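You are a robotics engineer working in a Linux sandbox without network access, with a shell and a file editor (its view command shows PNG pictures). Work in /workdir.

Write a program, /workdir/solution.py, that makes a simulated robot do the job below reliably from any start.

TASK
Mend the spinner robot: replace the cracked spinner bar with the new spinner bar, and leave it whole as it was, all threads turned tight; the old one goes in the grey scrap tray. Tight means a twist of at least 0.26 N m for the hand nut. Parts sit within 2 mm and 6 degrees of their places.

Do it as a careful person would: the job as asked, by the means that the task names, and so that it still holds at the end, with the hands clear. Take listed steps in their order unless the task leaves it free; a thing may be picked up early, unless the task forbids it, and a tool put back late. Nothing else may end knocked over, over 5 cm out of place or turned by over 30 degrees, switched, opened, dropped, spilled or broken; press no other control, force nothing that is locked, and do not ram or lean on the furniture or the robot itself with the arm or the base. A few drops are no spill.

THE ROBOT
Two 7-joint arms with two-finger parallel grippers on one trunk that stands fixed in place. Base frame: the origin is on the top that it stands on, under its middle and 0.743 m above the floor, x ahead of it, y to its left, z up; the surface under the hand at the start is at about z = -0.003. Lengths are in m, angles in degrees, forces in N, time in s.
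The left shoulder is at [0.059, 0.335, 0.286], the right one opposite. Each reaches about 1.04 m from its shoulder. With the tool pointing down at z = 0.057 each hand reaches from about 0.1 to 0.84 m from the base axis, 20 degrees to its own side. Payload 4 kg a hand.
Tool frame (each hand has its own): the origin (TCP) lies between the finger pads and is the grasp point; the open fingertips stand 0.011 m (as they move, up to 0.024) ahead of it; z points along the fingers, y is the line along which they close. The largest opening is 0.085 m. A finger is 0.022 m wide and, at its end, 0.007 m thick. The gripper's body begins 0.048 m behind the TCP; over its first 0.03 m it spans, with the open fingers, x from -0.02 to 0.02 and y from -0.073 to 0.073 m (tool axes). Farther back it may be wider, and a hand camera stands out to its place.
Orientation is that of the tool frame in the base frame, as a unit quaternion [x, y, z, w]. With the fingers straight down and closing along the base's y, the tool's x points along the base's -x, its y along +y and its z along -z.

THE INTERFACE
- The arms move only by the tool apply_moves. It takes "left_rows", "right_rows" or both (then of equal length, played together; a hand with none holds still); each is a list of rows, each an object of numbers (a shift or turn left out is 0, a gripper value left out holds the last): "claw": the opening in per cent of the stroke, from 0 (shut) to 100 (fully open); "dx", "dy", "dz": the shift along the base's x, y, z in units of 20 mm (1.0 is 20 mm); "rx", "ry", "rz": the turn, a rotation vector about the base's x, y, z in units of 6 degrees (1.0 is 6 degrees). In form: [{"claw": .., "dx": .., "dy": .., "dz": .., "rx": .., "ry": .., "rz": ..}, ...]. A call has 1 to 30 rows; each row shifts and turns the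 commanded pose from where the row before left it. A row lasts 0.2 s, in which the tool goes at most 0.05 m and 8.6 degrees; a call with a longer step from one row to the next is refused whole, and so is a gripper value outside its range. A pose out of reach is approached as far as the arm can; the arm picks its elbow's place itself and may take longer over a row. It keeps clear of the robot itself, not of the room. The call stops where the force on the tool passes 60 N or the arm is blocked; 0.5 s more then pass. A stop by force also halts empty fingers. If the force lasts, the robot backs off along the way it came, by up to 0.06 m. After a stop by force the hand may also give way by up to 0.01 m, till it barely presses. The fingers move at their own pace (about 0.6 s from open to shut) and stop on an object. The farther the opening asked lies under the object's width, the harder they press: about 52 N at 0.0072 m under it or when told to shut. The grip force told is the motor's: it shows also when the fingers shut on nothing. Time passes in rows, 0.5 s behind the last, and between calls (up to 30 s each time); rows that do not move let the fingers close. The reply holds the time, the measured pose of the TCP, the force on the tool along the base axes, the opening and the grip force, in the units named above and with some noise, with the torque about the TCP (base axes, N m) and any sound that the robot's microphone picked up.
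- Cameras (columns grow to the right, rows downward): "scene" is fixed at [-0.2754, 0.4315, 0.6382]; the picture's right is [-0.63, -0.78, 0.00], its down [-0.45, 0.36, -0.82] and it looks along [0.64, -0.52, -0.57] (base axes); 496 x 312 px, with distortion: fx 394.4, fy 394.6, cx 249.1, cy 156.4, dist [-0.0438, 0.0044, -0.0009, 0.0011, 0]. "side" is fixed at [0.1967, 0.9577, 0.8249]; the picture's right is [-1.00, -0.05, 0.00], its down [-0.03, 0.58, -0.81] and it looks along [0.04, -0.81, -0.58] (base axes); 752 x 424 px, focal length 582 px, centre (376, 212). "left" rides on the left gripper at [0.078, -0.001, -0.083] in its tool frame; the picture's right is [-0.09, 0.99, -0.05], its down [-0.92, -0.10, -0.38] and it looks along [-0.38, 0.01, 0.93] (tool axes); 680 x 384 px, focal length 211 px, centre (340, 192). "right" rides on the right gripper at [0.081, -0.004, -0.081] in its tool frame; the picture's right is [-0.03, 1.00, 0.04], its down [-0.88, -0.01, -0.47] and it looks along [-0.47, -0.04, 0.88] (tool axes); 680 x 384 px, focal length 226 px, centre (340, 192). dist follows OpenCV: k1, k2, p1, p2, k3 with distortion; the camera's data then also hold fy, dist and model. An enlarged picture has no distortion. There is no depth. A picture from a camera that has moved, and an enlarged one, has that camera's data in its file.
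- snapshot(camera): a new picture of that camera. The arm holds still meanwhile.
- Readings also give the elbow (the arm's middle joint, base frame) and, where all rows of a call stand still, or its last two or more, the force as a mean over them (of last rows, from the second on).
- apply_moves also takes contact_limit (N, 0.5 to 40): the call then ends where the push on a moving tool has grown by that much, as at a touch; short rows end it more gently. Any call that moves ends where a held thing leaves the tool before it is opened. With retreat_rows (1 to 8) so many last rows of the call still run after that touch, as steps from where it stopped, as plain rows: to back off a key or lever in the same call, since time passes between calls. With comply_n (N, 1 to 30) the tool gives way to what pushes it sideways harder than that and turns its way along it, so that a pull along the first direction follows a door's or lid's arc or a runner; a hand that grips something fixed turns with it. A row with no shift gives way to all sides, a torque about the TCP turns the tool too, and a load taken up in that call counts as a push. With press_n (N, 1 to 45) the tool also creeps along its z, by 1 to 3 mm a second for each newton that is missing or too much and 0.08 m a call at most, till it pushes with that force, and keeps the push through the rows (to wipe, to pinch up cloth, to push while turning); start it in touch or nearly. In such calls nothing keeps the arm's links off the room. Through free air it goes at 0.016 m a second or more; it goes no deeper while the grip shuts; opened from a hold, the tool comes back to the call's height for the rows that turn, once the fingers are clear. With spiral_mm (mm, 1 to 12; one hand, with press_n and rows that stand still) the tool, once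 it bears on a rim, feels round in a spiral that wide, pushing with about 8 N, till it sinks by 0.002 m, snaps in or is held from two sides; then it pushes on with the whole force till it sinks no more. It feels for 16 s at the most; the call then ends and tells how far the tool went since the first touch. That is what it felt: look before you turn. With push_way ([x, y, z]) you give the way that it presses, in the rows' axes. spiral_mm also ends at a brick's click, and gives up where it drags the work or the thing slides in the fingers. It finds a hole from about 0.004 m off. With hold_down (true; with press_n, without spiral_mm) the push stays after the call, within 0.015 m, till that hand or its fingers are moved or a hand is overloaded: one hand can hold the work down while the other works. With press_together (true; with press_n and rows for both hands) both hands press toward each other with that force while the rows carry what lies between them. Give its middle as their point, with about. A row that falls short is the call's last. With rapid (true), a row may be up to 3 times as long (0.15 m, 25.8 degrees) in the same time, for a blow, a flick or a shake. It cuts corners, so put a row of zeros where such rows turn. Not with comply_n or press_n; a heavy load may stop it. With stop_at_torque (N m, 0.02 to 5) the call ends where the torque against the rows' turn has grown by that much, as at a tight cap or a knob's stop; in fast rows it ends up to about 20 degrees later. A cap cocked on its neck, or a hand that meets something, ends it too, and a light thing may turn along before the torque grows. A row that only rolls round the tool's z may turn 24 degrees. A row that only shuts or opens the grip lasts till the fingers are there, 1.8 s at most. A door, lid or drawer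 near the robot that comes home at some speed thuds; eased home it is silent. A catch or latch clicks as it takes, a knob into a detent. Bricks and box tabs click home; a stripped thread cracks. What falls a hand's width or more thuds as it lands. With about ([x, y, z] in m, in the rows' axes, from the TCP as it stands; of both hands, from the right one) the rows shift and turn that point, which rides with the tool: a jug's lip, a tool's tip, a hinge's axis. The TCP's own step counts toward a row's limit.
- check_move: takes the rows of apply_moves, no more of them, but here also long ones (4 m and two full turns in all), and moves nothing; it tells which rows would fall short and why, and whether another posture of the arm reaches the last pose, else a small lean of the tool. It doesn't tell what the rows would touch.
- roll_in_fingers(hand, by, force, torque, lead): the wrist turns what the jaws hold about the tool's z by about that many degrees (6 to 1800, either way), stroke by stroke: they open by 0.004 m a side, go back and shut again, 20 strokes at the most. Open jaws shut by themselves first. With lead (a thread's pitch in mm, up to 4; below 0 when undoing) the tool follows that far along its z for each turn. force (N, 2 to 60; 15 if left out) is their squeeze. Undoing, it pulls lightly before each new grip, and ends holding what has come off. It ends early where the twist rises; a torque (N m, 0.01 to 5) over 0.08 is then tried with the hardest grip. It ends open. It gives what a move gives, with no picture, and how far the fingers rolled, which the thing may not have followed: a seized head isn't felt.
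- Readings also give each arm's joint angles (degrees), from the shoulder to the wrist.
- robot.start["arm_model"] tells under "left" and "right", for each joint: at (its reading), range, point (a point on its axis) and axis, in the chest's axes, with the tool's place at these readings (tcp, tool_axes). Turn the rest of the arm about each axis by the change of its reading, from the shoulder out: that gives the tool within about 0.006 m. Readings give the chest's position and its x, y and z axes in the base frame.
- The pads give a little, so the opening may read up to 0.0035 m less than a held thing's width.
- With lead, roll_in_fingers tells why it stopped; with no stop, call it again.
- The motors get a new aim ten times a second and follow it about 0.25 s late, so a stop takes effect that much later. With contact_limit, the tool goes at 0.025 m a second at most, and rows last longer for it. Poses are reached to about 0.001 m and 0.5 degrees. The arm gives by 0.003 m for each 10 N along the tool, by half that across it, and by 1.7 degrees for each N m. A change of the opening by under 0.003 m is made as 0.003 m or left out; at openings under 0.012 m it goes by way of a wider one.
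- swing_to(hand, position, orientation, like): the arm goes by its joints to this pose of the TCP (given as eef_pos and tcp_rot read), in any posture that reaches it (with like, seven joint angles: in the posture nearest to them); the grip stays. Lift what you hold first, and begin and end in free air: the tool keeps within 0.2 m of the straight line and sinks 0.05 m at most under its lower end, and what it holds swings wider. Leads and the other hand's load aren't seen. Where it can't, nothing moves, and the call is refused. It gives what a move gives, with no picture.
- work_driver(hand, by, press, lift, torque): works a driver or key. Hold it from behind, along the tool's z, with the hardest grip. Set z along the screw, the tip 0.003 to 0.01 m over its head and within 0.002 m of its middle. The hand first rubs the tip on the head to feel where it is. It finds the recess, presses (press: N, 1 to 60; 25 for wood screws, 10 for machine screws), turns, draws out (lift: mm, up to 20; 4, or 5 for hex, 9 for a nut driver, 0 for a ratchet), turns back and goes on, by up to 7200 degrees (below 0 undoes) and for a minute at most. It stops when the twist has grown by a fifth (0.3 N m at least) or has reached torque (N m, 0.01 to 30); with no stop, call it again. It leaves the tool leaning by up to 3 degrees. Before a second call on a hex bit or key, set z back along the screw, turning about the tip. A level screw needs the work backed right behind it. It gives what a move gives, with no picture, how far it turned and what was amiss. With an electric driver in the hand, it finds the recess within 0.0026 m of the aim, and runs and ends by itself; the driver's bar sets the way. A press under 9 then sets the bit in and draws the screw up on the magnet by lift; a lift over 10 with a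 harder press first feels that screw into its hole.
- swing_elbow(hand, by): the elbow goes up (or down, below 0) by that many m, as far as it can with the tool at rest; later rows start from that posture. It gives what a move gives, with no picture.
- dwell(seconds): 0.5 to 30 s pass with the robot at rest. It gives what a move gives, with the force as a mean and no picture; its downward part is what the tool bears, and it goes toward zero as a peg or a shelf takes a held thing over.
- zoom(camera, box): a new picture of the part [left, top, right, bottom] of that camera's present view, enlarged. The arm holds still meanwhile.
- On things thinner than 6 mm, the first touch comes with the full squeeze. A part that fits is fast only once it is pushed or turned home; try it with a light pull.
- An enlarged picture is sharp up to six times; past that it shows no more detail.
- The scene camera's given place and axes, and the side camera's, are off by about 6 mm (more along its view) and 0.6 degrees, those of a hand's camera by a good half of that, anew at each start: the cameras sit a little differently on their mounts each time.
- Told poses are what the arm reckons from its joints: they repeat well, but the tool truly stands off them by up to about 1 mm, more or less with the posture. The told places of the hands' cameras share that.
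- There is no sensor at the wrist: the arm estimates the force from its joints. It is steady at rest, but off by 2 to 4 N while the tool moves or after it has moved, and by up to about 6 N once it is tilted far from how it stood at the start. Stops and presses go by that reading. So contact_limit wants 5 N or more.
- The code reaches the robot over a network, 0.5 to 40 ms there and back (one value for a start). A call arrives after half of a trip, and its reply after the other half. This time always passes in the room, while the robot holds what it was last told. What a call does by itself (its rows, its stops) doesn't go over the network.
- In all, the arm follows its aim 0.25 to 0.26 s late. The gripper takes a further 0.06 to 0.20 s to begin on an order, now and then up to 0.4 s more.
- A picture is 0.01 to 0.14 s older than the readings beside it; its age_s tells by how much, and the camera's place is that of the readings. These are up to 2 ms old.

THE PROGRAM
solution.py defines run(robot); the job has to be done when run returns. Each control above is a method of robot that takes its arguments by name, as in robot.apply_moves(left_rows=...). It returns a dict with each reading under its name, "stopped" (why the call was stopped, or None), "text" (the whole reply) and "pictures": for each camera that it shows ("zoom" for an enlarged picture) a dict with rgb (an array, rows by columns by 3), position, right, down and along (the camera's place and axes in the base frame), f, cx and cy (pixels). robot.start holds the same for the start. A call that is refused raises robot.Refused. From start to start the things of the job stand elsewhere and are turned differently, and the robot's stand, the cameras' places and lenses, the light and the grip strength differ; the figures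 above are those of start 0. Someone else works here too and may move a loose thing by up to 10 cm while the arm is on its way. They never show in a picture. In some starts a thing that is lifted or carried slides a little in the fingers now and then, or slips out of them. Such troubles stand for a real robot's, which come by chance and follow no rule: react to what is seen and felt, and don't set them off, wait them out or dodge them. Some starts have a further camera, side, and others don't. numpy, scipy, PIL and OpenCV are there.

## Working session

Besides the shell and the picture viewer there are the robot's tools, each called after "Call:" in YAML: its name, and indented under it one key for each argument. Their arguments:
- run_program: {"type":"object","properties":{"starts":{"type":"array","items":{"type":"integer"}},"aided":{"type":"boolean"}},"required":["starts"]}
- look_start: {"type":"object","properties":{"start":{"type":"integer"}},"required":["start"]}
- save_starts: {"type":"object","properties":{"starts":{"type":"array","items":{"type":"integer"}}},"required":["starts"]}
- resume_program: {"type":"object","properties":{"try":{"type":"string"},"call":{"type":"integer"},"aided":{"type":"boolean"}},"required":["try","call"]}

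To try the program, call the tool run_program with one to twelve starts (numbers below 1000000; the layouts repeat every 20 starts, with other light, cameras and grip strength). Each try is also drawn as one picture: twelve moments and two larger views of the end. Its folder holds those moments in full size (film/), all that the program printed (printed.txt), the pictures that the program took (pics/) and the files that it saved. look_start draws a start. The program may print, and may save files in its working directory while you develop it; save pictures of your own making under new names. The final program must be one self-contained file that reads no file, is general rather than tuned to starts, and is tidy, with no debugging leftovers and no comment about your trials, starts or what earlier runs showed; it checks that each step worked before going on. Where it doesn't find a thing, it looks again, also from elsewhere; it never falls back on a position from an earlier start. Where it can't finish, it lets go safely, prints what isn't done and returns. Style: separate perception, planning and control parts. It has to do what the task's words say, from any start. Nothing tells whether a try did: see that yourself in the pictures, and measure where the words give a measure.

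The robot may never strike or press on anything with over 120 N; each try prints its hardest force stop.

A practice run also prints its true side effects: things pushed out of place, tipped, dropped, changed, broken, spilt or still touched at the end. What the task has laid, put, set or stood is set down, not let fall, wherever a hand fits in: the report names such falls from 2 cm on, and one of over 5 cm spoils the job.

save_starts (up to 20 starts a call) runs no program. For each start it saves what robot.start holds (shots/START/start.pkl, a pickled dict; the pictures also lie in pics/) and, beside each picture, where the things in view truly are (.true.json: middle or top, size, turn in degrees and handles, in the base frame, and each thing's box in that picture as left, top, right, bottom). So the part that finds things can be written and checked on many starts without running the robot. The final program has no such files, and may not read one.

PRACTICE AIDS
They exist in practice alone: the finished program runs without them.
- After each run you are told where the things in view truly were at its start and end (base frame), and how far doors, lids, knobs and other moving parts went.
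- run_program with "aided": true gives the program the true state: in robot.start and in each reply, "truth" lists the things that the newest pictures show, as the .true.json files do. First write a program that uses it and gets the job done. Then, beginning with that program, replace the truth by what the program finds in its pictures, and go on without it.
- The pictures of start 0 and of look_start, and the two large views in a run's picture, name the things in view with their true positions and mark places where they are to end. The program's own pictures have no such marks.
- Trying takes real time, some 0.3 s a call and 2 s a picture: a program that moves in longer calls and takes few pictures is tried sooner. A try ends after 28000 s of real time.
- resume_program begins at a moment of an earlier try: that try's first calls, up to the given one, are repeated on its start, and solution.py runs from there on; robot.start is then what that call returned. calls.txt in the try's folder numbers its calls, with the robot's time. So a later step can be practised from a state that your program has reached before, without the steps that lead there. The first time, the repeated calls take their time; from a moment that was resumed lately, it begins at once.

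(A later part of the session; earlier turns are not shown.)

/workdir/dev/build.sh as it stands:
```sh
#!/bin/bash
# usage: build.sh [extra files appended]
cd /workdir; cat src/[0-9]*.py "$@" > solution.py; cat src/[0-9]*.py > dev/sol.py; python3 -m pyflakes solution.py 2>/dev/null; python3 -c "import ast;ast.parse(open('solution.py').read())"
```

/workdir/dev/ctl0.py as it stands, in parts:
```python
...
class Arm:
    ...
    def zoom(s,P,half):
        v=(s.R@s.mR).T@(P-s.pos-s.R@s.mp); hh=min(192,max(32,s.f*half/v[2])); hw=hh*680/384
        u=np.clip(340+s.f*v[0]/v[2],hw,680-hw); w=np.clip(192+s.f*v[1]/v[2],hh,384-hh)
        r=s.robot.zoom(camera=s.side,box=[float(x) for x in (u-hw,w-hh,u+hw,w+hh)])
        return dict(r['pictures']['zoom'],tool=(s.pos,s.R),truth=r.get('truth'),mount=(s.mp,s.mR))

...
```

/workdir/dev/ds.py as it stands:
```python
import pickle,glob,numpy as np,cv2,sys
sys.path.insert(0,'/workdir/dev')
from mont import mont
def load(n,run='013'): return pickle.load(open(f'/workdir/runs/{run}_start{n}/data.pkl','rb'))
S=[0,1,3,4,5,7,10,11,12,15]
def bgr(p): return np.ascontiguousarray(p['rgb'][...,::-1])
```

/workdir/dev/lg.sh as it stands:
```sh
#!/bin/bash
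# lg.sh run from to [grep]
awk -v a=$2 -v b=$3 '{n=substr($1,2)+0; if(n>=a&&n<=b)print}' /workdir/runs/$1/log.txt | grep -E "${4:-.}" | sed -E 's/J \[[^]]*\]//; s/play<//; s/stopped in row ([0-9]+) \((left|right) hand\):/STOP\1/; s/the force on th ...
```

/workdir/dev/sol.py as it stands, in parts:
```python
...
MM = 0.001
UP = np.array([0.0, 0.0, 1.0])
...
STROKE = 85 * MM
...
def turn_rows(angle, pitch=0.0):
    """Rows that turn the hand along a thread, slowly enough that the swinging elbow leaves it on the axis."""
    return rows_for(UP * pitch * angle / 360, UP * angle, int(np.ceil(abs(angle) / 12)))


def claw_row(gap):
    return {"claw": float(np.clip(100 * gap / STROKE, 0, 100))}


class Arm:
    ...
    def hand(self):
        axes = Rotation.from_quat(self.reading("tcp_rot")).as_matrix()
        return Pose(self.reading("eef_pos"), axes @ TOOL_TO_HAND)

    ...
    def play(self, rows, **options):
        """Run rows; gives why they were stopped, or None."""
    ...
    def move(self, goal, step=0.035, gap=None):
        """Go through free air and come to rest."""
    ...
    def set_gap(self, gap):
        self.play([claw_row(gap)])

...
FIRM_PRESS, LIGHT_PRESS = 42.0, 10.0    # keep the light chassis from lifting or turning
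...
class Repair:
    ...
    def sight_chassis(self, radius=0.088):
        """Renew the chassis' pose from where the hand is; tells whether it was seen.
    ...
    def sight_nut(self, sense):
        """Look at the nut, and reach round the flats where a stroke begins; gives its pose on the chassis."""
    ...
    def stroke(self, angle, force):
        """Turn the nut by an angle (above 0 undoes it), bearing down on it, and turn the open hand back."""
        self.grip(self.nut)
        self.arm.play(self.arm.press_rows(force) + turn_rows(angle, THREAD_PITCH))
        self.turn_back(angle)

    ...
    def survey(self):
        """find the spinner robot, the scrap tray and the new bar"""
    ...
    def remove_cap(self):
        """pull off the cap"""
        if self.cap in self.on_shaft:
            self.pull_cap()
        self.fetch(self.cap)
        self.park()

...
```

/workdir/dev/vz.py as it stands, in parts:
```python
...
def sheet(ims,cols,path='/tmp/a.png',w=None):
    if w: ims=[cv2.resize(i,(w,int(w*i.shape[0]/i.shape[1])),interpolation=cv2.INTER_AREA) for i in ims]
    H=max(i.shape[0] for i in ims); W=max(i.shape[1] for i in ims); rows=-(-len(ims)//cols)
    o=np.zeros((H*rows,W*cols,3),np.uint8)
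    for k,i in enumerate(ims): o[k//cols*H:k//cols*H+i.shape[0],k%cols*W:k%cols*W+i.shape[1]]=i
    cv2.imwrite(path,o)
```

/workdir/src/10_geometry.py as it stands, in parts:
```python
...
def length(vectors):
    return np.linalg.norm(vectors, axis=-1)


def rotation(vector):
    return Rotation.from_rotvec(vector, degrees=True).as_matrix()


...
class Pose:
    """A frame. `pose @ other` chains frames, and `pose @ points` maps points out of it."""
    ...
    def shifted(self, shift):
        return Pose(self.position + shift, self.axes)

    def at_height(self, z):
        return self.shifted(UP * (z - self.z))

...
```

```bash
cd /workdir; dev/lg.sh 018_start0 370 381; dev/lg.sh 018_start5 359 371; cat > /tmp/probe.py <<'EOF'
def run(robot):
    def show(tag):
        r = robot.snapshot(camera='left'); robot.zoom(camera='left', box=[170, 150, 510, 342])
        print(tag, r['left_eef_pos'], r['left_contact_force'], r['left_finger_gap'], [(t['name'][-8:], t.get('centre'), t['yaw'], t.get('tilt')) for t in r['truth'] if t['name'] in ('spinner robot', 'hand nut', 'spinner work board')])
    show('after stroke')
    robot.apply_moves(left_rows=[{'dz': 0.2}, {'claw': 63.5}])
    show('opened')
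    for i in range(3):
        robot.apply_moves(left_rows=[{'rz': 2.0}] * 5); show('back')
EOF
cp /tmp/probe.py solution.py
```

```text
[370 t603] l stroke<run_nut_down<fit_nut [361.7 4.4 109.2] y-168.1 l[0.1 0.5] F [-4.6, 4.3, 13.7] Tz 0.14 gap 0.032 
[371 t607] l turn_back<stroke<run_nut_down [361.6 3.8 106.8] y12.2 l[ 0.1 -0.2] F [-0.6, 3.1, 0.3] Tz 0.0 gap 0.0548 
[372 t608] l turn_back<stroke<run_nut_down [361.7 3.8 105.7] y11.8 l[ 0.1 -0.2] F [-0.3, 2.6, 0.9] Tz 0.08 gap 0.0548 
[373 t609] l set_gap<grip<stroke [361.5 4.2 105.8] y11.8 l[ 0.2 -0.1] F [-1.5, 3.9, 1.6] Tz 0.05 gap 0.0316 
[374 t613] l stroke<run_nut_down<fit_nut [363.3 1.1 105.1] y-167.9 l[-0.4 0.3] F [0.6, -0.6, 5.4] Tz 0.0 gap 0.0316 
[375 t617] l turn_back<stroke<run_nut_down [361.9 4. 105.7] y12.2 l[-0.1 0.1] F [-1.3, 0.5, 0.9] Tz 0.07 gap 0.0545 
[376 t619] l set_gap<grip<stroke [362.2 4.1 106.1] y11.9 l[0.3 0. ] F [-1.7, 0.8, -0.1] Tz -0.04 gap 0.0348 
[377 t622] l stroke<run_nut_down<fit_nut [363.6 6.2 105.5] y-167.6 l[-0.1 -0.4] F [0.9, 7.1, 10.2] Tz 0.13 gap 0.0344 
[378 t627] l turn_back<stroke<run_nut_down [362.3 4.6 105.6] y12.1 l[ 0.2 -0.1] F [-0.6, 2.0, 0.6] Tz 0.09 gap 0.054 
[379 t627] l turn_back<stroke<run_nut_down [362.2 4.7 104.2] y11.8 l[ 0.2 -0.1] F [-0.6, 1.9, 0.0] Tz 0.08 gap 0.054 
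[380 t628] l move<travel<go [361.4 4.1 145.5] y11.8 l[ 0.1 -0.1] F [0.3, 1.5, 0.5] Tz 0.05 gap 0.0545 
[381 t628] chassis True [371.2 7.9 44.8] y-40.1 l[0. 0.]
[359 t562] l set_gap<grip<stroke [269. 3.1 109.4] y12.3 l[-0.2 0.4] F [-2.1, 0.5, 0.8] Tz -0.15 gap 0.032 
[360 t566] l stroke<run_nut_down<fit_nut [269.4 3. 108.9] y-167.3 l[ 0.4 -0.1] F [-3.6, 1.8, 9.9] Tz -0.05 gap 0.032 
[361 t570] l turn_back<stroke<run_nut_down [269. 3.4 109.5] y12.7 l[-0.4 0.1] F [-1.8, 0.6, 1.1] Tz -0.16 gap 0.0547 
[362 t571] l turn_back<stroke<run_nut_down [269.3 3. 107.9] y12.5 l[-0.3 -0. ] F [-1.9, -0.5, 1.2] Tz -0.14 gap 0.0547 
[363 t572] l set_gap<grip<stroke [269.4 2.9 107.9] y12.5 l[-0.3 -0. ] F [-1.7, -0.5, 1.5] Tz -0.16 gap 0.032 
[364 t575] l stroke<run_nut_down<fit_nut [269.3 2.7 107.4] y-167.5 l[0.4 0.2] F [-1.5, 1.2, 7.0] Tz -0.07 gap 0.032 
[365 t580] l turn_back<stroke<run_nut_down [268.8 2.8 108.1] y12.9 l[-0.3 0.2] F [-0.2, 0.7, 0.4] Tz -0.02 gap 0.0547 
[366 t581] l set_gap<grip<stroke [269.2 2.3 108. ] y12.5 l[-0.4 0.1] F [-0.5, -1.8, 0.9] Tz 0.0 gap 0.0344 
[367 t584] l stroke<run_nut_down<fit_nut [270.2 0.5 107.5] y-167.4 l[ 0.2 -0.1] F [-0.1, -3.3, 7.4] Tz -0.14 gap 0.0344 
[368 t588] l turn_back<stroke<run_nut_down [269.4 2.7 107.9] y12.6 l[-0.2 0.3] F [-0.1, 0.2, 0.5] Tz -0.18 gap 0.0552 
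[369 t590] l set_gap<grip<stroke [269.2 2.8 107.9] y12.5 l[-0. 0.3] F [-0.4, 0.2, 0.9] Tz -0.27 gap 0.0352 
[370 t594] l stroke<run_nut_down<fit_nut [268.7 3.9 107.3] y-167.1 l[ 0.2 -0.1] F [-2.0, 3.8, 10.1] Tz -0.04 gap 0.0352 
[371 t598] l turn_back<stroke<run_nut_down [269.3 3.4 108. ] y12.7 l[-0.5 0.3] F [-2.1, 0.3, 0.5] Tz -0.36 gap 0.0547 
```

Call:
resume_program:
  try: "018_start0"
  call: 374
  aided: true

```text
start 0: the program crashed; ended at 613 s after 2 calls; force stops 0; side effects: spinner knob is still touched; picture: runs/019_start0/film.png
truly, at the start (base frame, m): spinner robot middle [0.357, 0.003, 0.055], turned -48.0 degrees; new spinner bar middle [0.223, 0.175, 0.011], turned -124.0 degrees; clamp collar middle [0.361, 0.006, 0.073], turned -48.0 degrees; hand nut middle [0.361, 0.006, 0.086], turned -48.0 degrees; shaft cap middle [0.361, 0.006, 0.104], turned -48.0 degrees; cracked spinner bar middle [0.361, 0.006, 0.063], turned -48.0 degrees; grey scrap tray top [0.362, -0.211, 0.009], turned 73.0 degrees; scrap tray middle [0.362, -0.211, 0.018], turned 73.0 degrees; spinner robot leaflet middle [0.614, -0.001, 0.129], turned -88.0 degrees; spinner work board middle [0.345, -0.017, 0.001], turned -95.0 degrees; grease tin middle [0.637, -0.481, 0.014], turned -69.0 degrees
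truly, at the end (base frame, m): spinner robot middle [0.352, -0.005, 0.055], turned -36.0 degrees; new spinner bar middle [0.355, -0.001, 0.063], turned -37.0 degrees; clamp collar middle [0.355, -0.001, 0.073], turned -40.0 degrees; hand nut middle [0.355, -0.001, 0.088], turned 71.0 degrees; shaft cap middle [0.455, 0.085, 0.014], turned 149.0 degrees; cracked spinner bar middle [0.37, -0.209, 0.017], turned -108.0 degrees; grey scrap tray top [0.369, -0.212, 0.009], turned 72.0 degrees; spinner work board middle [0.355, -0.017, 0.001], turned -96.0 degrees; scrap tray middle [0.369, -0.212, 0.018], turned 72.0 degrees; spinner robot leaflet middle [0.614, -0.001, 0.129], turned -88.0 degrees; grease tin middle [0.637, -0.481, 0.014], turned -69.0 degrees
Traceback (most recent call last):
  File "solution.py", line 5, in run
    show('after stroke')
    ~~~~^^^^^^^^^^^^^^^^
  File "solution.py", line 4, in show
    print(tag, r['left_eef_pos'], r['left_contact_force'], r['left_finger_gap'], [(t['name'][-8:], t.get('centre'), t['yaw'], t.get('tilt')) for t in r['truth'] if t['name'] in ('spinner robot', 'hand nut', 'spinner work board')])
               ~^^^^^^^^^^^^^^^^
KeyError: 'left_eef_pos'
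```

```bash
cd /workdir; grep -E '^\[3(6[7-9]|7[0-7]) ' runs/018_start0/log.txt | grep -oE '^\[[0-9]+|J \[.*' | paste - -; cat > solution.py <<'EOF'
def run(robot):
    def show(tag, m):
        r = robot.zoom(camera='left', box=[170, 150, 510, 342])
        print(tag, m['left_eef_pos'], m['left_contact_force'], m['left_ft_torque'], m['left_finger_gap'], [round(q) for q in m['left_joint angles']], m.get('heard'), [(t['name'][-5:], t.get('centre'), t['yaw']) for t in r['truth'] if t['name'] in ('spinner robot', 'hand nut', 'spinner work board')])
    for i in range(5):
        show(i, robot.apply_moves(left_rows=[{'dz': -0.2}] * (i == 0) + [{'rz': -2.0, 'dz': -0.00208}] * 3))
EOF
```

```text
[367	J [ 18  41 -44 102  35  52  89]  
[368	J [ 50  32   5 104  -3  44 -56]  
[369	J [ 50  32   5 104  -3  44 -56]  
[370	J [ 18  41 -45 102  35  53  89]  
[371	J [ 50  32   4 104  -3  44 -57]  
[372	J [ 50  32   4 104  -3  44 -56]  
[373	J [ 50  32   4 104  -3  44 -56]  
[374	J [ 18  42 -45 102  36  52  89]  
[375	J [ 49  32   4 104  -3  44 -56]  
[376	J [ 50  32   4 103  -3  45 -57]  
[377	J [ 18  41 -45 103  37  52  88]  
```

Call:
resume_program:
  try: "018_start0"
  call: 373
  aided: true

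```text
start 0: the program ran to its end; ended at 615 s after 10 calls; force stops 0; side effects: spinner knob is still touched; picture: runs/020_start0/film.png
truly, at the start (base frame, m): spinner robot middle [0.357, 0.003, 0.055], turned -48.0 degrees; new spinner bar middle [0.223, 0.175, 0.011], turned -124.0 degrees; clamp collar middle [0.361, 0.006, 0.073], turned -48.0 degrees; hand nut middle [0.361, 0.006, 0.086], turned -48.0 degrees; shaft cap middle [0.361, 0.006, 0.104], turned -48.0 degrees; cracked spinner bar middle [0.361, 0.006, 0.063], turned -48.0 degrees; grey scrap tray top [0.362, -0.211, 0.009], turned 73.0 degrees; scrap tray middle [0.362, -0.211, 0.018], turned 73.0 degrees; spinner robot leaflet middle [0.614, -0.001, 0.129], turned -88.0 degrees; spinner work board middle [0.345, -0.017, 0.001], turned -95.0 degrees; grease tin middle [0.637, -0.481, 0.014], turned -69.0 degrees
truly, at the end (base frame, m): spinner robot middle [0.352, -0.005, 0.055], turned -35.0 degrees; new spinner bar middle [0.355, -0.001, 0.064], turned -36.0 degrees; clamp collar middle [0.355, -0.001, 0.073], turned -39.0 degrees; hand nut middle [0.355, -0.001, 0.088], turned 71.0 degrees; shaft cap middle [0.455, 0.085, 0.014], turned 149.0 degrees; cracked spinner bar middle [0.37, -0.209, 0.017], turned -108.0 degrees; grey scrap tray top [0.369, -0.212, 0.009], turned 72.0 degrees; spinner work board middle [0.355, -0.017, 0.001], turned -96.0 degrees; scrap tray middle [0.369, -0.212, 0.018], turned 72.0 degrees; spinner robot leaflet middle [0.614, -0.001, 0.129], turned -88.0 degrees; grease tin middle [0.637, -0.481, 0.014], turned -69.0 degrees
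0 [0.3643, 0.0047, 0.1056] [0.1, 4.9, 9.1] [-0.25, -0.01, 0.06] 0.0316 [43, 33, -6, 103, 5, 44, -28] None [('robot', [0.37, -0.003, 0.055], -29.0), ('d nut', [0.372, 0.001, 0.088], -145.0), ('board', [0.355, -0.017, 0.001], -96.0)]
1 [0.3654, 0.004, 0.1054] [1.7, 5.3, 7.6] [-0.53, -0.04, 0.01] 0.0316 [36, 34, -16, 103, 13, 44, 1] None [('robot', [0.367, -0.008, 0.055], -32.0), ('d nut', [0.37, -0.003, 0.088], 180.0), ('board', [0.355, -0.017, 0.001], -96.0)]
2 [0.3663, 0.0038, 0.1056] [4.7, 4.1, 6.4] [-0.44, 0.15, 0.07] 0.0316 [29, 35, -26, 103, 21, 46, 30] None [('robot', [0.363, -0.009, 0.055], -33.0), ('d nut', [0.365, -0.005, 0.088], 143.0), ('board', [0.355, -0.017, 0.001], -96.0)]
3 [0.3637, 0.0004, 0.1053] [1.0, -0.2, 7.1] [-0.54, -0.03, 0.11] 0.0316 [23, 38, -36, 102, 28, 49, 59] None [('robot', [0.355, -0.01, 0.055], -37.0), ('d nut', [0.358, -0.006, 0.088], 107.0), ('board', [0.355, -0.017, 0.001], -96.0)]
4 [0.3632, 0.0007, 0.1054] [2.1, -2.6, 5.3] [-0.31, 0.14, 0.06] 0.0316 [18, 42, -45, 102, 36, 52, 89] None [('robot', [0.352, -0.005, 0.055], -35.0), ('d nut', [0.355, -0.001, 0.088], 71.0), ('board', [0.355, -0.017, 0.001], -96.0)]
```

```bash
cd /workdir/dev && python3 - <<'EOF'
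from vz import *
import glob
fs=sorted(glob.glob('../runs/019_start0/pics/*zoom.png'))+sorted(glob.glob('../runs/020_start0/pics/*zoom.png'))[-1:]
sheet([cv2.imread(f) for f in fs],2)
EOF
```

```text
(no output)
```

View /tmp/a.png

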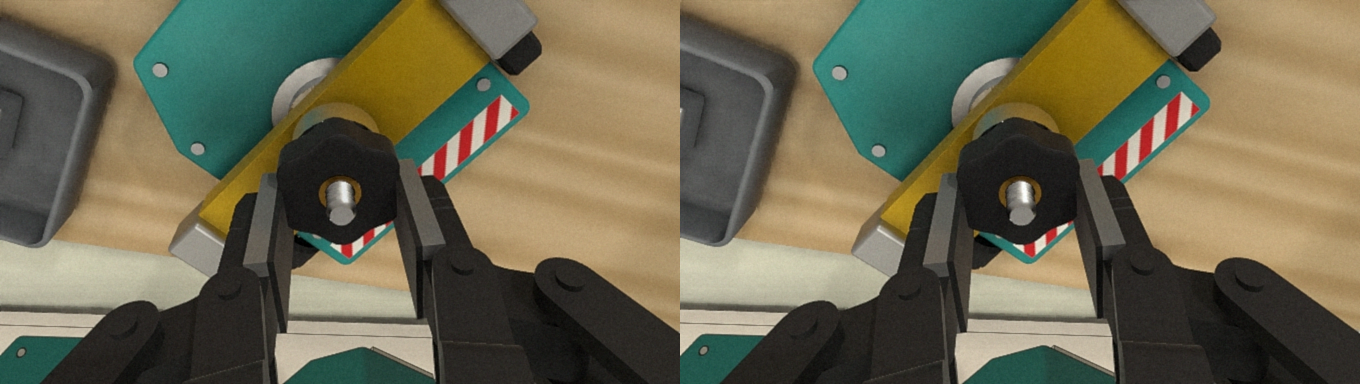

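```bash
cd /workdir; W=140; export W; dev/lg.sh 018_start0 365 370; echo; dev/lg.sh 018_start2 296 322 | grep -v travel; echo; dev/lg.sh 018_start9 247 272 | grep -v 'travel<go.*[0-9] $'; echo; dev/lg.sh 018_start9 495 520 | grep -v travel
```

```text
[365 t588] l move<reach_round<sight_nut [362.1 3.9 106.8] y12.0 l[ 0.1 -0.3] F [0.4, 2.9, 0.8] Tz 0.09 gap 0.0476 
[365 t588] nut [-0. 0. 37.1] y-58.0 l[-0. -0.]
[366 t590] l set_gap<grip<stroke [361.9 4.3 106.9] y12.0 l[ 0.3 -0.2] F [1.3, 2.8, 1.0] Tz 0.13 gap 0.0316 
[367 t594] l stroke<run_nut_down<fit_nut [362.1 4.3 106.3] y-167.9 l[-0.3 0.2] F [-1.5, 3.8, 7.1] Tz 0.07 gap 0.0316 
[368 t598] l turn_back<stroke<run_nut_down [362.4 4. 107.3] y12.2 l[ 0. -0.3] F [-0.3, 2.9, 0.1] Tz 0.08 gap 0.0545 
[369 t599] l set_gap<grip<stroke [363.5 1.7 110. ] y12.2 l[-0.3 -0.7] F [-0.7, -1.8, 4.3] Tz -0.01 gap 0.032 
[370 t603] l stroke<run_nut_down<fit_nut [361.7 4.4 109.2] y-168.1 l[0.1 0.5] F [-4.6, 4.3, 13.7] Tz 0.14 gap 0.032 

[297 t474] fit measure<locate<fetch<fit_nut nut [219.1 20.7 6. ] y179.7 l[0.1 0.7] sup 1.00
[298 t476] l move<measure<locate [218.8 20.4 166.4] y-179.5 l[-0.2 -0. ] F [1.9, 0.6, 1.1] Tz -0.08 gap 0.0852 
[299 t477] l move<measure<locate [219. 20. 89.6] y-179.5 l[-0.1 0.1] F [1.6, 0.0, 0.4] Tz -0.09 gap 0.0852 
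[300 t477] fit measure<locate<fetch<fit_nut nut [219. 20.5 5.4] y179.8 l[-0.4 1.4] sup 0.99
[301 t478] l move<reach_round<fetch [220.6 21.2 50.7] y179.4 l[-0.2 1.1] F [1.1, 0.4, -0.2] Tz -0.16 gap 0.0473 
[302 t480] l feel_to<reach_round<fetch [219.1 20.4 34.4] y179.9 l[-0.1 1.3] F [1.6, 0.6, 0.8] Tz -0.05 gap 0.0473 
[303 t481] l move<reach_round<fetch [219.4 20.4 30. ] y-180.0 l[-0.5 1.7] F [0.7, 0.0, 0.7] Tz -0.1 gap 0.0473 
[304 t482] l set_gap<grip<fetch [219.4 20.4 30. ] y-180.0 l[-0.5 1.7] F [0.6, 0.1, 0.5] Tz -0.1 gap 0.0 
[304 t482] EXC fit_nut Failure('the fingers did not close on the nut')
[305 t483] l recover<attempt [219.4 20.4 30. ] y179.9 l[-0.5 1.7] F [0.6, 0.2, 0.4] Tz -0.11 gap 0.0 
[306 t484] l set_gap<recover<attempt [219.4 20.4 30. ] y179.9 l[-0.5 1.7] F [0.6, 0.0, 0.4] Tz -0.11 gap 0.0161 
[307 t488] l recover<attempt [219.4 21. 167.8] y179.9 l[-0.6 1.6] F [1.6, 0.8, -0.4] Tz -0.2 gap 0.0161 
[313 t498] fit measure<locate<fetch<fit_nut nut [232.3 117.9 6. ] y-3.4 l[ 1.9 -0.2] sup 1.00
[314 t499] l move<measure<locate [233.8 115.7 167. ] y-60.4 l[5.2 3.1] F [0.6, 0.2, 0.0] Tz -0.08 gap 0.0847 
[315 t500] l move<measure<locate [233.8 115.7 88.5] y-60.4 l[5.2 3.1] F [1.1, -0.2, 0.6] Tz 0.02 gap 0.0847 
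[316 t500] fit measure<locate<fetch<fit_nut nut [232.2 117.7 4.4] y-3.3 l[ 0.1 -0.5] sup 0.96
[317 t502] l move<reach_round<fetch [234.7 113.7 51.2] y-63.1 l[5.1 2.4] F [0.3, 0.2, 0.2] Tz -0.09 gap 0.0468 
[318 t503] l feel_to<reach_round<fetch [232.9 115. 33.3] y-63.0 l[5.5 2. ] F [0.6, 0.6, 1.4] Tz -0.04 gap 0.0468 
[319 t504] l move<reach_round<fetch [233.2 115. 31.1] y-63.6 l[5.8 2.2] F [1.5, 1.3, 0.0] Tz -0.09 gap 0.0468 
[320 t505] l set_gap<grip<fetch [233.1 115.1 31. ] y-63.6 l[5.9 2.3] F [1.6, 1.5, 0.1] Tz -0.09 gap 0.0312 
[321 t507] l move<fetch<fit_nut [232.7 115.4 50.9] y-63.6 l[5.8 2.2] F [0.8, 0.6, -1.6] Tz -0.27 gap 0.0312 

[248 t421] fit measure<locate<fetch<fit_new_bar new bar [233.1 199.7 0.8] y13.4 l[-1.1 1.2] sup 0.83
[249 t422] r move<measure<locate [232.9 199.3 167.8] y-166.1 l[ 0.1 -0.1] F [0.5, 1.6, -0.3] Tz -0.05 gap 0.0852 
[250 t423] r move<measure<locate [233.1 199.2 83.9] y-166.1 l[0. 0.] F [-1.6, 2.6, 1.1] Tz 0.01 gap 0.0852 
[251 t423] fit measure<locate<fetch<fit_new_bar new bar [233.1 199.8 1. ] y13.4 l[-0.5 0.3] sup 0.86
[252 t424] r move<reach_round<fetch [233.5 200. 43.6] y-166.7 l[-0.3 -0. ] F [1.1, 0.5, 1.7] Tz 0.01 gap 0.0483 
[253 t426] r feel_to<reach_round<fetch [232.7 200.5 30.3] y-166.7 l[-0.9 0.4] F [-0.1, 0.1, 1.1] Tz 0.18 gap 0.0483 
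[254 t427] r move<reach_round<fetch [233.5 200.5 26. ] y-166.7 l[-0.3 0.4] F [-0.6, 0.7, 1.0] Tz 0.09 gap 0.0483 
[255 t428] r set_gap<grip<fetch [233.5 200.6 26.1] y-166.7 l[-0.3 0.4] F [-0.7, 0.3, 1.3] Tz 0.09 gap 0.0321 
[256 t430] r move<fetch<fit_new_bar [233.5 199.7 45.9] y-166.7 l[-0.3 0.4] F [-0.4, 1.7, -2.4] Tz 0.06 gap 0.0321 
[257 t431] r move<travel<go [233.2 199.5 167.7] y-166.7 l[-0.2 0.4] F [0.4, 2.3, -0.3] Tz 0.02 gap 0.0 STOP5 the held thing left the tool; t
[257 t431] EXC put_on_shaft Failure('the right arm was stopped: STOP5 the held thing left the tool; the commanded pose is now the measured o
[257 t431] EXC fit_new_bar Failure('the right arm was stopped: STOP5 the held thing left the tool; the commanded pose is now the measured on
[258 t432] r recover<attempt [233.2 199.5 167.7] y-166.7 l[-0.3 0.4] F [0.3, 2.2, -0.2] Tz 0.02 gap 0.0 
[259 t433] r set_gap<recover<attempt [233.2 199.5 167.7] y-166.7 l[-0.3 0.4] F [0.2, 2.3, -0.2] Tz 0.02 gap 0.0159 
[260 t434] r recover<attempt [233.2 199.5 167.7] y-166.7 l[-0.3 0.4] F [0.4, 2.4, -0.1] Tz 0.0 gap 0.0159 
[264 t450] fit measure<locate<fetch<fit_new_bar new bar [233.7 200.1 0.9] y13.3 l[-0.3 1.5] sup 0.85
[265 t451] r move<measure<locate [233.7 200.3 166.9] y-167.8 l[ 0.4 -0.3] F [0.4, 1.8, 1.6] Tz -0.01 gap 0.0852 
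[266 t453] r move<measure<locate [233.2 200. 85.4] y-167.8 l[ 0.3 -0.3] F [-0.1, -0.3, 1.1] Tz 0.22 gap 0.0852 
[267 t453] fit measure<locate<fetch<fit_new_bar new bar [233.9 200.1 1.6] y13.3 l[-0. 0.4] sup 0.85
[268 t454] r move<reach_round<fetch [234.1 200.6 44.1] y-166.6 l[-0.2 0.7] F [-1.6, -0.2, 3.0] Tz 0.22 gap 0.048 
[269 t456] r feel_to<reach_round<fetch [235. 200.1 31.2] y-166.6 l[0.1 0.4] F [0.3, 0.8, 0.1] Tz 0.12 gap 0.048 
[270 t456] r move<reach_round<fetch [233.6 199.3 26.7] y-166.6 l[-0. 0.3] F [1.2, 0.4, 2.2] Tz 0.08 gap 0.048 
[271 t458] r set_gap<grip<fetch [233.7 199.9 26.8] y-166.6 l[-0. 0.3] F [-0.2, -0.4, 1.7] Tz 0.07 gap 0.0321 
[272 t459] r move<fetch<fit_new_bar [233.7 199.3 46.8] y-166.6 l[-0. 0.3] F [-0.1, 0.7, -1.6] Tz 0.09 gap 0.0321 

[495 t757] fit measure<locate<fetch<fit_cap cap [329.1 124.2 -1.8] y-90.1 l[ 2. -0.4] sup 1.00
[496 t759] l move<measure<locate [329. 124.6 167.3] y-90.0 l[ 0.2 -0.1] F [0.3, 1.7, 0.9] Tz 0.21 gap 0.0852 
[497 t760] l move<measure<locate [328.7 124.6 84. ] y-89.8 l[ 0.2 -0.1] F [-0.2, 1.1, 0.3] Tz 0.29 gap 0.0852 
[498 t760] fit measure<locate<fetch<fit_cap cap [329.1 124.2 -1.8] y-90.2 l[ 2.1 -0.3] sup 0.48
[499 t761] l move<reach_round<fetch [329.1 122.1 47.1] y-90.2 l[ 1.9 -0.3] F [0.1, 0.3, 0.6] Tz 0.16 gap 0.0345 
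[500 t763] l feel_to<reach_round<fetch [328.3 123.4 26.8] y-90.2 l[ 2.1 -0.3] F [1.0, 0.4, 0.5] Tz 0.19 gap 0.0345 
[501 t764] l move<reach_round<fetch [329.5 123.6 23.8] y-90.3 l[ 2.1 -0.3] F [0.8, 1.0, 1.0] Tz 0.26 gap 0.0345 
[502 t765] l set_gap<grip<fetch [329.6 123.5 24.3] y-90.3 l[ 2.1 -0.2] F [0.8, 0.2, 1.4] Tz 0.19 gap 0.0 
[502 t765] EXC fit_cap Failure('the fingers did not close on the cap')
[503 t766] l recover<attempt [329.5 123.5 24.3] y-90.3 l[ 2.1 -0.2] F [0.8, 0.1, 1.7] Tz 0.19 gap 0.0 
[504 t767] l set_gap<recover<attempt [330.1 123.2 24.4] y-90.3 l[ 1.9 -0.3] F [1.0, 0.4, 3.8] Tz 0.19 gap 0.0159 
[505 t771] l recover<attempt [329.1 123.5 166.4] y-90.3 l[ 2.1 -0.2] F [0.0, 1.4, -0.4] Tz -0.15 gap 0.0159 
[511 t778] fit measure<locate<fetch<fit_cap cap [325. 202.3 -1.5] y-0.1 l[2.4 1. ] sup 1.00
[512 t779] l move<measure<locate [325.3 202.3 167.3] y-60.0 l[0.1 0.2] F [-0.3, 2.1, -1.2] Tz 0.13 gap 0.0852 
[513 t781] l move<measure<locate [325.1 202.4 85.1] y-60.0 l[0.1 0.2] F [-0.1, 0.1, 0.4] Tz 0.11 gap 0.0852 
[514 t781] fit measure<locate<fetch<fit_cap cap [325.5 201.5 0.5] y3.8 l[ 0.4 -0.3] sup 0.85
[515 t782] l move<reach_round<fetch [325.3 201.2 49.6] y-56.1 l[ 0.6 -0.6] F [0.3, 0.2, -0.5] Tz 0.16 gap 0.0345 
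[516 t784] l feel_to<reach_round<fetch [325.4 201. 29.5] y-56.2 l[ 0.1 -0.5] F [-0.9, -0.2, 0.2] Tz 0.21 gap 0.0345 
[517 t785] l move<reach_round<fetch [324.5 202.1 25.6] y-56.2 l[ 0.1 -0.1] F [-1.2, 0.5, 0.3] Tz 0.08 gap 0.0345 
[518 t786] l set_gap<grip<fetch [325. 201.7 25.7] y-56.2 l[ 0.8 -0. ] F [-1.4, 0.5, 0.2] Tz 0.04 gap 0.0177 
[519 t788] l move<fetch<fit_cap [325.4 201.6 46.2] y-56.1 l[ 0.8 -0. ] F [-0.5, 0.6, 0.0] Tz -0.04 gap 0.0177 
```

```bash
cd /workdir && cat > dev/x2.py <<'EOF'

def run(robot):
    job = Repair(robot); job.survey(); job.remove_cap(); arm, nut = job.arm, job.nut
    job.sight_nut(+1); job.stroke(20, FIRM_PRESS); job.sight_nut(+1); job.stroke(180, LIGHT_PRESS); job.sight_nut(0)
    out = {k: [0, []] for k in 'ABCD'}
    try:
        for lap in range(5):
            for v in 'ABCD':
                job.sight_nut(0); before = job.chassis; w = nut.width
                if v == 'C': arm.move(arm.hand @ Pose((0, 0, 0), rotation((0, 0, 30)))); w = w * 1.13
                if v == 'D': arm.move(arm.hand.shifted(-UP * 0.007))
                jumps = []
                for i in range(7):
                    p = arm.hand.position
                    arm.set_gap(w - 3 * MM if v == 'B' else 0); j1 = length(arm.hand.position - p); p = arm.hand.position; g = arm.gap
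                    t = 8 if i % 2 else -8
                    arm.play(turn_rows(t) + [claw_row(w + 0.02)]); j2 = length(arm.hand.position - p)
                    out[v][0] += 1
                    if max(j1, j2) > 2 * MM or abs(g - w) > 2 * MM:
                        jumps.append((round(j1 * 1000, 1), round(j2 * 1000, 1), g)); break
                arm.set_gap(STROKE); arm.move(arm.hand.at_height(job.chassis.z + 0.11)); job.sight_chassis()
                d = before.inverse @ job.chassis
                if length(d.position) > 3 * MM or abs(d.yaw) > 4 or jumps: out[v][1].append(f'{length(d.position) * 1000:.0f}mm {d.yaw:.0f}deg {np.array(jumps)}')
    except Failure as e: print(e)
    print(out)
EOF
dev/build.sh dev/x2.py dev/hook.py
```

```text
(no output)
```

Call:
run_program:
  starts: [0,2,5,4,6,8,1,12]
  aided: true

```text
start 0: the program ran to its end; ended at 635 s after 550 calls; force stops 0; side effects: none; picture: runs/021_start0/film.png
truly, at the start (base frame, m): spinner robot middle [0.357, 0.003, 0.055], turned -48.0 degrees; new spinner bar middle [0.223, 0.175, 0.011], turned -124.0 degrees; clamp collar middle [0.361, 0.006, 0.073], turned -48.0 degrees; hand nut middle [0.361, 0.006, 0.086], turned -48.0 degrees; shaft cap middle [0.361, 0.006, 0.104], turned -48.0 degrees; cracked spinner bar middle [0.361, 0.006, 0.063], turned -48.0 degrees; grey scrap tray top [0.362, -0.211, 0.009], turned 73.0 degrees; scrap tray middle [0.362, -0.211, 0.018], turned 73.0 degrees; spinner robot leaflet middle [0.614, -0.001, 0.129], turned -88.0 degrees; spinner work board middle [0.345, -0.017, 0.001], turned -95.0 degrees; grease tin middle [0.637, -0.481, 0.014], turned -69.0 degrees
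truly, at the end (base frame, m): spinner robot middle [0.353, 0.001, 0.055], turned -48.0 degrees; new spinner bar middle [0.223, 0.176, 0.011], turned -124.0 degrees; clamp collar middle [0.357, 0.004, 0.073], turned -48.0 degrees; hand nut middle [0.356, 0.005, 0.086], turned 31.0 degrees; shaft cap middle [0.431, 0.1, 0.014], turned 150.0 degrees; cracked spinner bar middle [0.357, 0.005, 0.063], turned -48.0 degrees; grey scrap tray top [0.363, -0.211, 0.009], turned 73.0 degrees; spinner work board middle [0.346, -0.016, 0.001], turned -95.0 degrees; scrap tray middle [0.363, -0.211, 0.018], turned 73.0 degrees; spinner robot leaflet middle [0.614, -0.001, 0.129], turned -88.0 degrees; grease tin middle [0.637, -0.481, 0.014], turned -69.0 degrees
{'A': [28, ['2mm 7deg []', '1mm -1deg [[2.4 1.7 0. ]]', '11mm 2deg [[2.6 1.7 0. ]]']], 'B': [34, ['0mm -1deg [[2.  1.4 0. ]]']], 'C': [34, ['3mm -2deg [[4.  2.9 0. ]]']], 'D': [35, []]}

start 2: the program ran to its end; ended at 669 s after 564 calls; force stops 0; side effects: none; picture: runs/021_start2/film.png
truly, at the start (base frame, m): spinner robot middle [0.35, 0.022, 0.052], turned -94.0 degrees; new spinner bar middle [0.248, 0.187, 0.011], turned -89.0 degrees; clamp collar middle [0.355, 0.021, 0.07], turned -94.0 degrees; hand nut middle [0.355, 0.021, 0.082], turned -94.0 degrees; shaft cap middle [0.355, 0.021, 0.1], turned -94.0 degrees; cracked spinner bar middle [0.355, 0.021, 0.06], turned -94.0 degrees; grey scrap tray top [0.323, -0.166, 0.008], turned 84.0 degrees; spinner robot leaflet middle [0.572, -0.026, 0.127], turned -91.0 degrees; scrap tray middle [0.323, -0.166, 0.017], turned 84.0 degrees; spinner work board middle [0.3, 0.028, -0.001], turned -98.0 degrees
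truly, at the end (base frame, m): spinner robot middle [0.35, 0.016, 0.052], turned -92.0 degrees; new spinner bar middle [0.248, 0.187, 0.011], turned -89.0 degrees; clamp collar middle [0.354, 0.017, 0.07], turned -91.0 degrees; hand nut middle [0.354, 0.016, 0.083], turned -43.0 degrees; shaft cap middle [0.365, 0.152, 0.012], turned -30.0 degrees; cracked spinner bar middle [0.354, 0.017, 0.06], turned -92.0 degrees; grey scrap tray top [0.323, -0.166, 0.008], turned 84.0 degrees; spinner work board middle [0.3, 0.028, -0.001], turned -98.0 degrees; spinner robot leaflet middle [0.572, -0.026, 0.127], turned -91.0 degrees; scrap tray middle [0.323, -0.166, 0.017], turned 84.0 degrees; grease tin middle [0.606, -0.45, 0.011], turned -50.0 degrees
{'A': [35, []], 'B': [35, []], 'C': [35, []], 'D': [35, []]}

start 5: the program ran to its end; ended at 660 s after 564 calls; force stops 0; side effects: none; picture: runs/021_start5/film.png
truly, at the start (base frame, m): spinner robot middle [0.264, 0.0, 0.054], turned -78.0 degrees; new spinner bar middle [0.183, 0.199, 0.012], turned 58.0 degrees; clamp collar middle [0.269, 0.001, 0.072], turned -78.0 degrees; hand nut middle [0.269, 0.001, 0.085], turned -78.0 degrees; shaft cap middle [0.269, 0.001, 0.103], turned -78.0 degrees; cracked spinner bar middle [0.269, 0.001, 0.062], turned -78.0 degrees; grey scrap tray top [0.353, -0.214, 0.008], turned 101.0 degrees; scrap tray middle [0.353, -0.214, 0.017], turned 101.0 degrees; spinner robot leaflet middle [0.578, 0.006, 0.128], turned -91.0 degrees; grease tin middle [0.648, -0.453, 0.014], turned -30.0 degrees; spinner work board middle [0.303, -0.009, 0.0], turned -88.0 degrees; insulating tape roll middle [0.604, 0.478, 0.005], turned -117.0 degrees
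truly, at the end (base frame, m): spinner robot middle [0.258, 0.005, 0.054], turned -80.0 degrees; new spinner bar middle [0.182, 0.203, 0.012], turned 58.0 degrees; clamp collar middle [0.263, 0.006, 0.072], turned -80.0 degrees; hand nut middle [0.263, 0.006, 0.085], turned -15.0 degrees; shaft cap middle [0.377, 0.048, 0.013], turned 120.0 degrees; cracked spinner bar middle [0.263, 0.006, 0.062], turned -80.0 degrees; grey scrap tray top [0.352, -0.21, 0.008], turned 101.0 degrees; spinner work board middle [0.302, -0.005, 0.0], turned -88.0 degrees; scrap tray middle [0.352, -0.21, 0.017], turned 101.0 degrees; spinner robot leaflet middle [0.578, 0.006, 0.128], turned -91.0 degrees; grease tin middle [0.648, -0.453, 0.014], turned -30.0 degrees
{'A': [35, []], 'B': [35, []], 'C': [35, []], 'D': [35, []]}

start 4: the program ran to its end; ended at 662 s after 563 calls; force stops 0; side effects: none; picture: runs/021_start4/film.png
truly, at the start (base frame, m): spinner robot middle [0.348, -0.047, 0.051], turned -117.0 degrees; new spinner bar middle [0.337, 0.209, 0.008], turned 145.0 degrees; clamp collar middle [0.353, -0.049, 0.07], turned -117.0 degrees; hand nut middle [0.353, -0.049, 0.083], turned -117.0 degrees; shaft cap middle [0.353, -0.049, 0.102], turned -117.0 degrees; cracked spinner bar middle [0.353, -0.049, 0.06], turned -117.0 degrees; grey scrap tray top [0.387, -0.245, 0.004], turned 97.0 degrees; scrap tray middle [0.387, -0.245, 0.013], turned 97.0 degrees; spinner robot leaflet middle [0.627, -0.116, 0.124], turned -89.0 degrees; spinner work board middle [0.337, -0.043, -0.005], turned -94.0 degrees; grease tin middle [0.684, -0.557, 0.009], turned -122.0 degrees
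truly, at the end (base frame, m): spinner robot middle [0.346, -0.048, 0.051], turned -117.0 degrees; new spinner bar middle [0.338, 0.209, 0.008], turned 145.0 degrees; clamp collar middle [0.351, -0.05, 0.07], turned -117.0 degrees; hand nut middle [0.35, -0.05, 0.083], turned -42.0 degrees; shaft cap middle [0.387, 0.081, 0.009], turned -90.0 degrees; cracked spinner bar middle [0.351, -0.05, 0.06], turned -117.0 degrees; grey scrap tray top [0.387, -0.245, 0.004], turned 97.0 degrees; spinner work board middle [0.338, -0.043, -0.005], turned -94.0 degrees; scrap tray middle [0.387, -0.245, 0.013], turned 97.0 degrees; spinner robot leaflet middle [0.627, -0.116, 0.124], turned -89.0 degrees
{'A': [35, []], 'B': [34, ['1mm 0deg [[1. 2. 0.]]']], 'C': [35, []], 'D': [35, []]}

start 6: the program ran to its end; ended at 637 s after 554 calls; force stops 0; side effects: none; picture: runs/021_start6/film.png
truly, at the start (base frame, m): spinner robot middle [0.29, -0.096, 0.057], turned -78.0 degrees; new spinner bar middle [0.21, 0.114, 0.015], turned -163.0 degrees; clamp collar middle [0.295, -0.095, 0.076], turned -78.0 degrees; hand nut middle [0.295, -0.095, 0.089], turned -78.0 degrees; shaft cap middle [0.295, -0.095, 0.108], turned -78.0 degrees; cracked spinner bar middle [0.295, -0.095, 0.066], turned -78.0 degrees; grey scrap tray top [0.382, -0.279, 0.011], turned -83.0 degrees; grease tin middle [0.647, -0.503, 0.016], turned 72.0 degrees; scrap tray middle [0.382, -0.279, 0.02], turned -83.0 degrees; spinner robot leaflet middle [0.598, -0.149, 0.131], turned -86.0 degrees; battery charger middle [0.621, -0.675, 0.016], turned -46.0 degrees; spinner work board middle [0.305, -0.08, 0.002], turned -88.0 degrees
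truly, at the end (base frame, m): spinner robot middle [0.287, -0.095, 0.057], turned -80.0 degrees; new spinner bar middle [0.21, 0.114, 0.015], turned -163.0 degrees; clamp collar middle [0.292, -0.094, 0.076], turned -80.0 degrees; hand nut middle [0.292, -0.094, 0.089], turned -2.0 degrees; shaft cap middle [0.257, 0.034, 0.016], turned -1.0 degrees; cracked spinner bar middle [0.292, -0.095, 0.066], turned -80.0 degrees; grey scrap tray top [0.382, -0.278, 0.011], turned -83.0 degrees; spinner work board middle [0.305, -0.079, 0.002], turned -88.0 degrees; scrap tray middle [0.382, -0.278, 0.02], turned -83.0 degrees; spinner robot leaflet middle [0.598, -0.149, 0.131], turned -86.0 degrees; grease tin middle [0.647, -0.503, 0.016], turned 72.0 degrees; battery charger middle [0.621, -0.675, 0.016], turned -46.0 degrees
{'A': [35, []], 'B': [30, ['2mm -1deg [[1.3 2.  0. ]]']], 'C': [35, []], 'D': [35, []]}

start 8: the program ran to its end; ended at 644 s after 554 calls; force stops 0; side effects: none; picture: runs/021_start8/film.png
truly, at the start (base frame, m): spinner robot middle [0.368, 0.029, 0.055], turned -89.0 degrees; new spinner bar middle [0.355, 0.206, 0.013], turned -126.0 degrees; clamp collar middle [0.373, 0.029, 0.073], turned -89.0 degrees; hand nut middle [0.373, 0.029, 0.086], turned -89.0 degrees; shaft cap middle [0.373, 0.029, 0.105], turned -89.0 degrees; cracked spinner bar middle [0.373, 0.029, 0.064], turned -89.0 degrees; grey scrap tray top [0.383, -0.176, 0.009], turned 79.0 degrees; spinner robot leaflet middle [0.61, -0.086, 0.129], turned -92.0 degrees; scrap tray middle [0.383, -0.176, 0.018], turned 79.0 degrees; spinner work board middle [0.346, 0.015, 0.001], turned -88.0 degrees; grease tin middle [0.653, -0.485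, 0.014], turned -92.0 degrees; insulating tape roll middle [0.651, 0.43, 0.028], turned -118.0 degrees
truly, at the end (base frame, m): spinner robot middle [0.374, 0.039, 0.055], turned -89.0 degrees; new spinner bar middle [0.369, 0.216, 0.013], turned -126.0 degrees; clamp collar middle [0.38, 0.039, 0.073], turned -83.0 degrees; hand nut middle [0.379, 0.039, 0.087], turned -8.0 degrees; shaft cap middle [0.435, 0.167, 0.014], turned 0.0 degrees; cracked spinner bar middle [0.38, 0.039, 0.064], turned -89.0 degrees; grey scrap tray top [0.4, -0.165, 0.009], turned 79.0 degrees; spinner work board middle [0.361, 0.026, 0.001], turned -88.0 degrees; scrap tray middle [0.4, -0.165, 0.018], turned 79.0 degrees; spinner robot leaflet middle [0.61, -0.086, 0.129], turned -92.0 degrees; grease tin middle [0.653, -0.485, 0.014], turned -92.0 degrees
{'A': [35, []], 'B': [35, []], 'C': [30, ['1mm -0deg [[3.3 3.8 0. ]]', '11mm -0deg [[0.5 2.6 0. ]]']], 'D': [35, []]}

start 1: the program ran to its end; ended at 656 s after 556 calls; force stops 0; side effects: none; picture: runs/021_start1/film.png
truly, at the start (base frame, m): 
truly, at the end (base frame, m): spinner robot middle [0.339, 0.025, 0.052], turned -86.0 degrees; new spinner bar middle [0.256, -0.096, 0.01], turned -78.0 degrees; clamp collar middle [0.344, 0.025, 0.071], turned -90.0 degrees; hand nut middle [0.344, 0.025, 0.085], turned -32.0 degrees; shaft cap middle [0.309, 0.155, 0.011], turned -30.0 degrees; cracked spinner bar middle [0.345, 0.025, 0.061], turned -86.0 degrees; grey scrap tray top [0.384, -0.177, 0.005], turned 79.0 degrees; spinner work board middle [0.33, 0.001, -0.003], turned -89.0 degrees; scrap tray middle [0.384, -0.177, 0.014], turned 79.0 degrees; spinner robot leaflet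 middle [0.592, 0.096, 0.126], turned -87.0 degrees
{'A': [31, ['3mm -1deg [[2.2 2.3 0. ]]']], 'B': [35, []], 'C': [35, []], 'D': [35, []]}

start 12: the program ran to its end; ended at 659 s after 564 calls; force stops 0; side effects: none; picture: runs/021_start12/film.png
truly, at the start (base frame, m): 
truly, at the end (base frame, m): spinner robot middle [0.369, 0.136, 0.052], turned -85.0 degrees; new spinner bar middle [0.259, 0.041, 0.011], turned 113.0 degrees; clamp collar middle [0.375, 0.137, 0.07], turned -85.0 degrees; hand nut middle [0.374, 0.137, 0.083], turned -22.0 degrees; shaft cap middle [0.363, 0.266, 0.011], turned -150.0 degrees; cracked spinner bar middle [0.375, 0.136, 0.061], turned -85.0 degrees; grey scrap tray top [0.371, -0.165, 0.007], turned 90.0 degrees; spinner work board middle [0.315, 0.034, -0.002], turned -90.0 degrees; spinner robot leaflet middle [0.589, 0.026, 0.127], turned -86.0 degrees; scrap tray middle [0.371, -0.165, 0.015], turned 90.0 degrees
{'A': [35, []], 'B': [35, []], 'C': [35, []], 'D': [35, []]}
```

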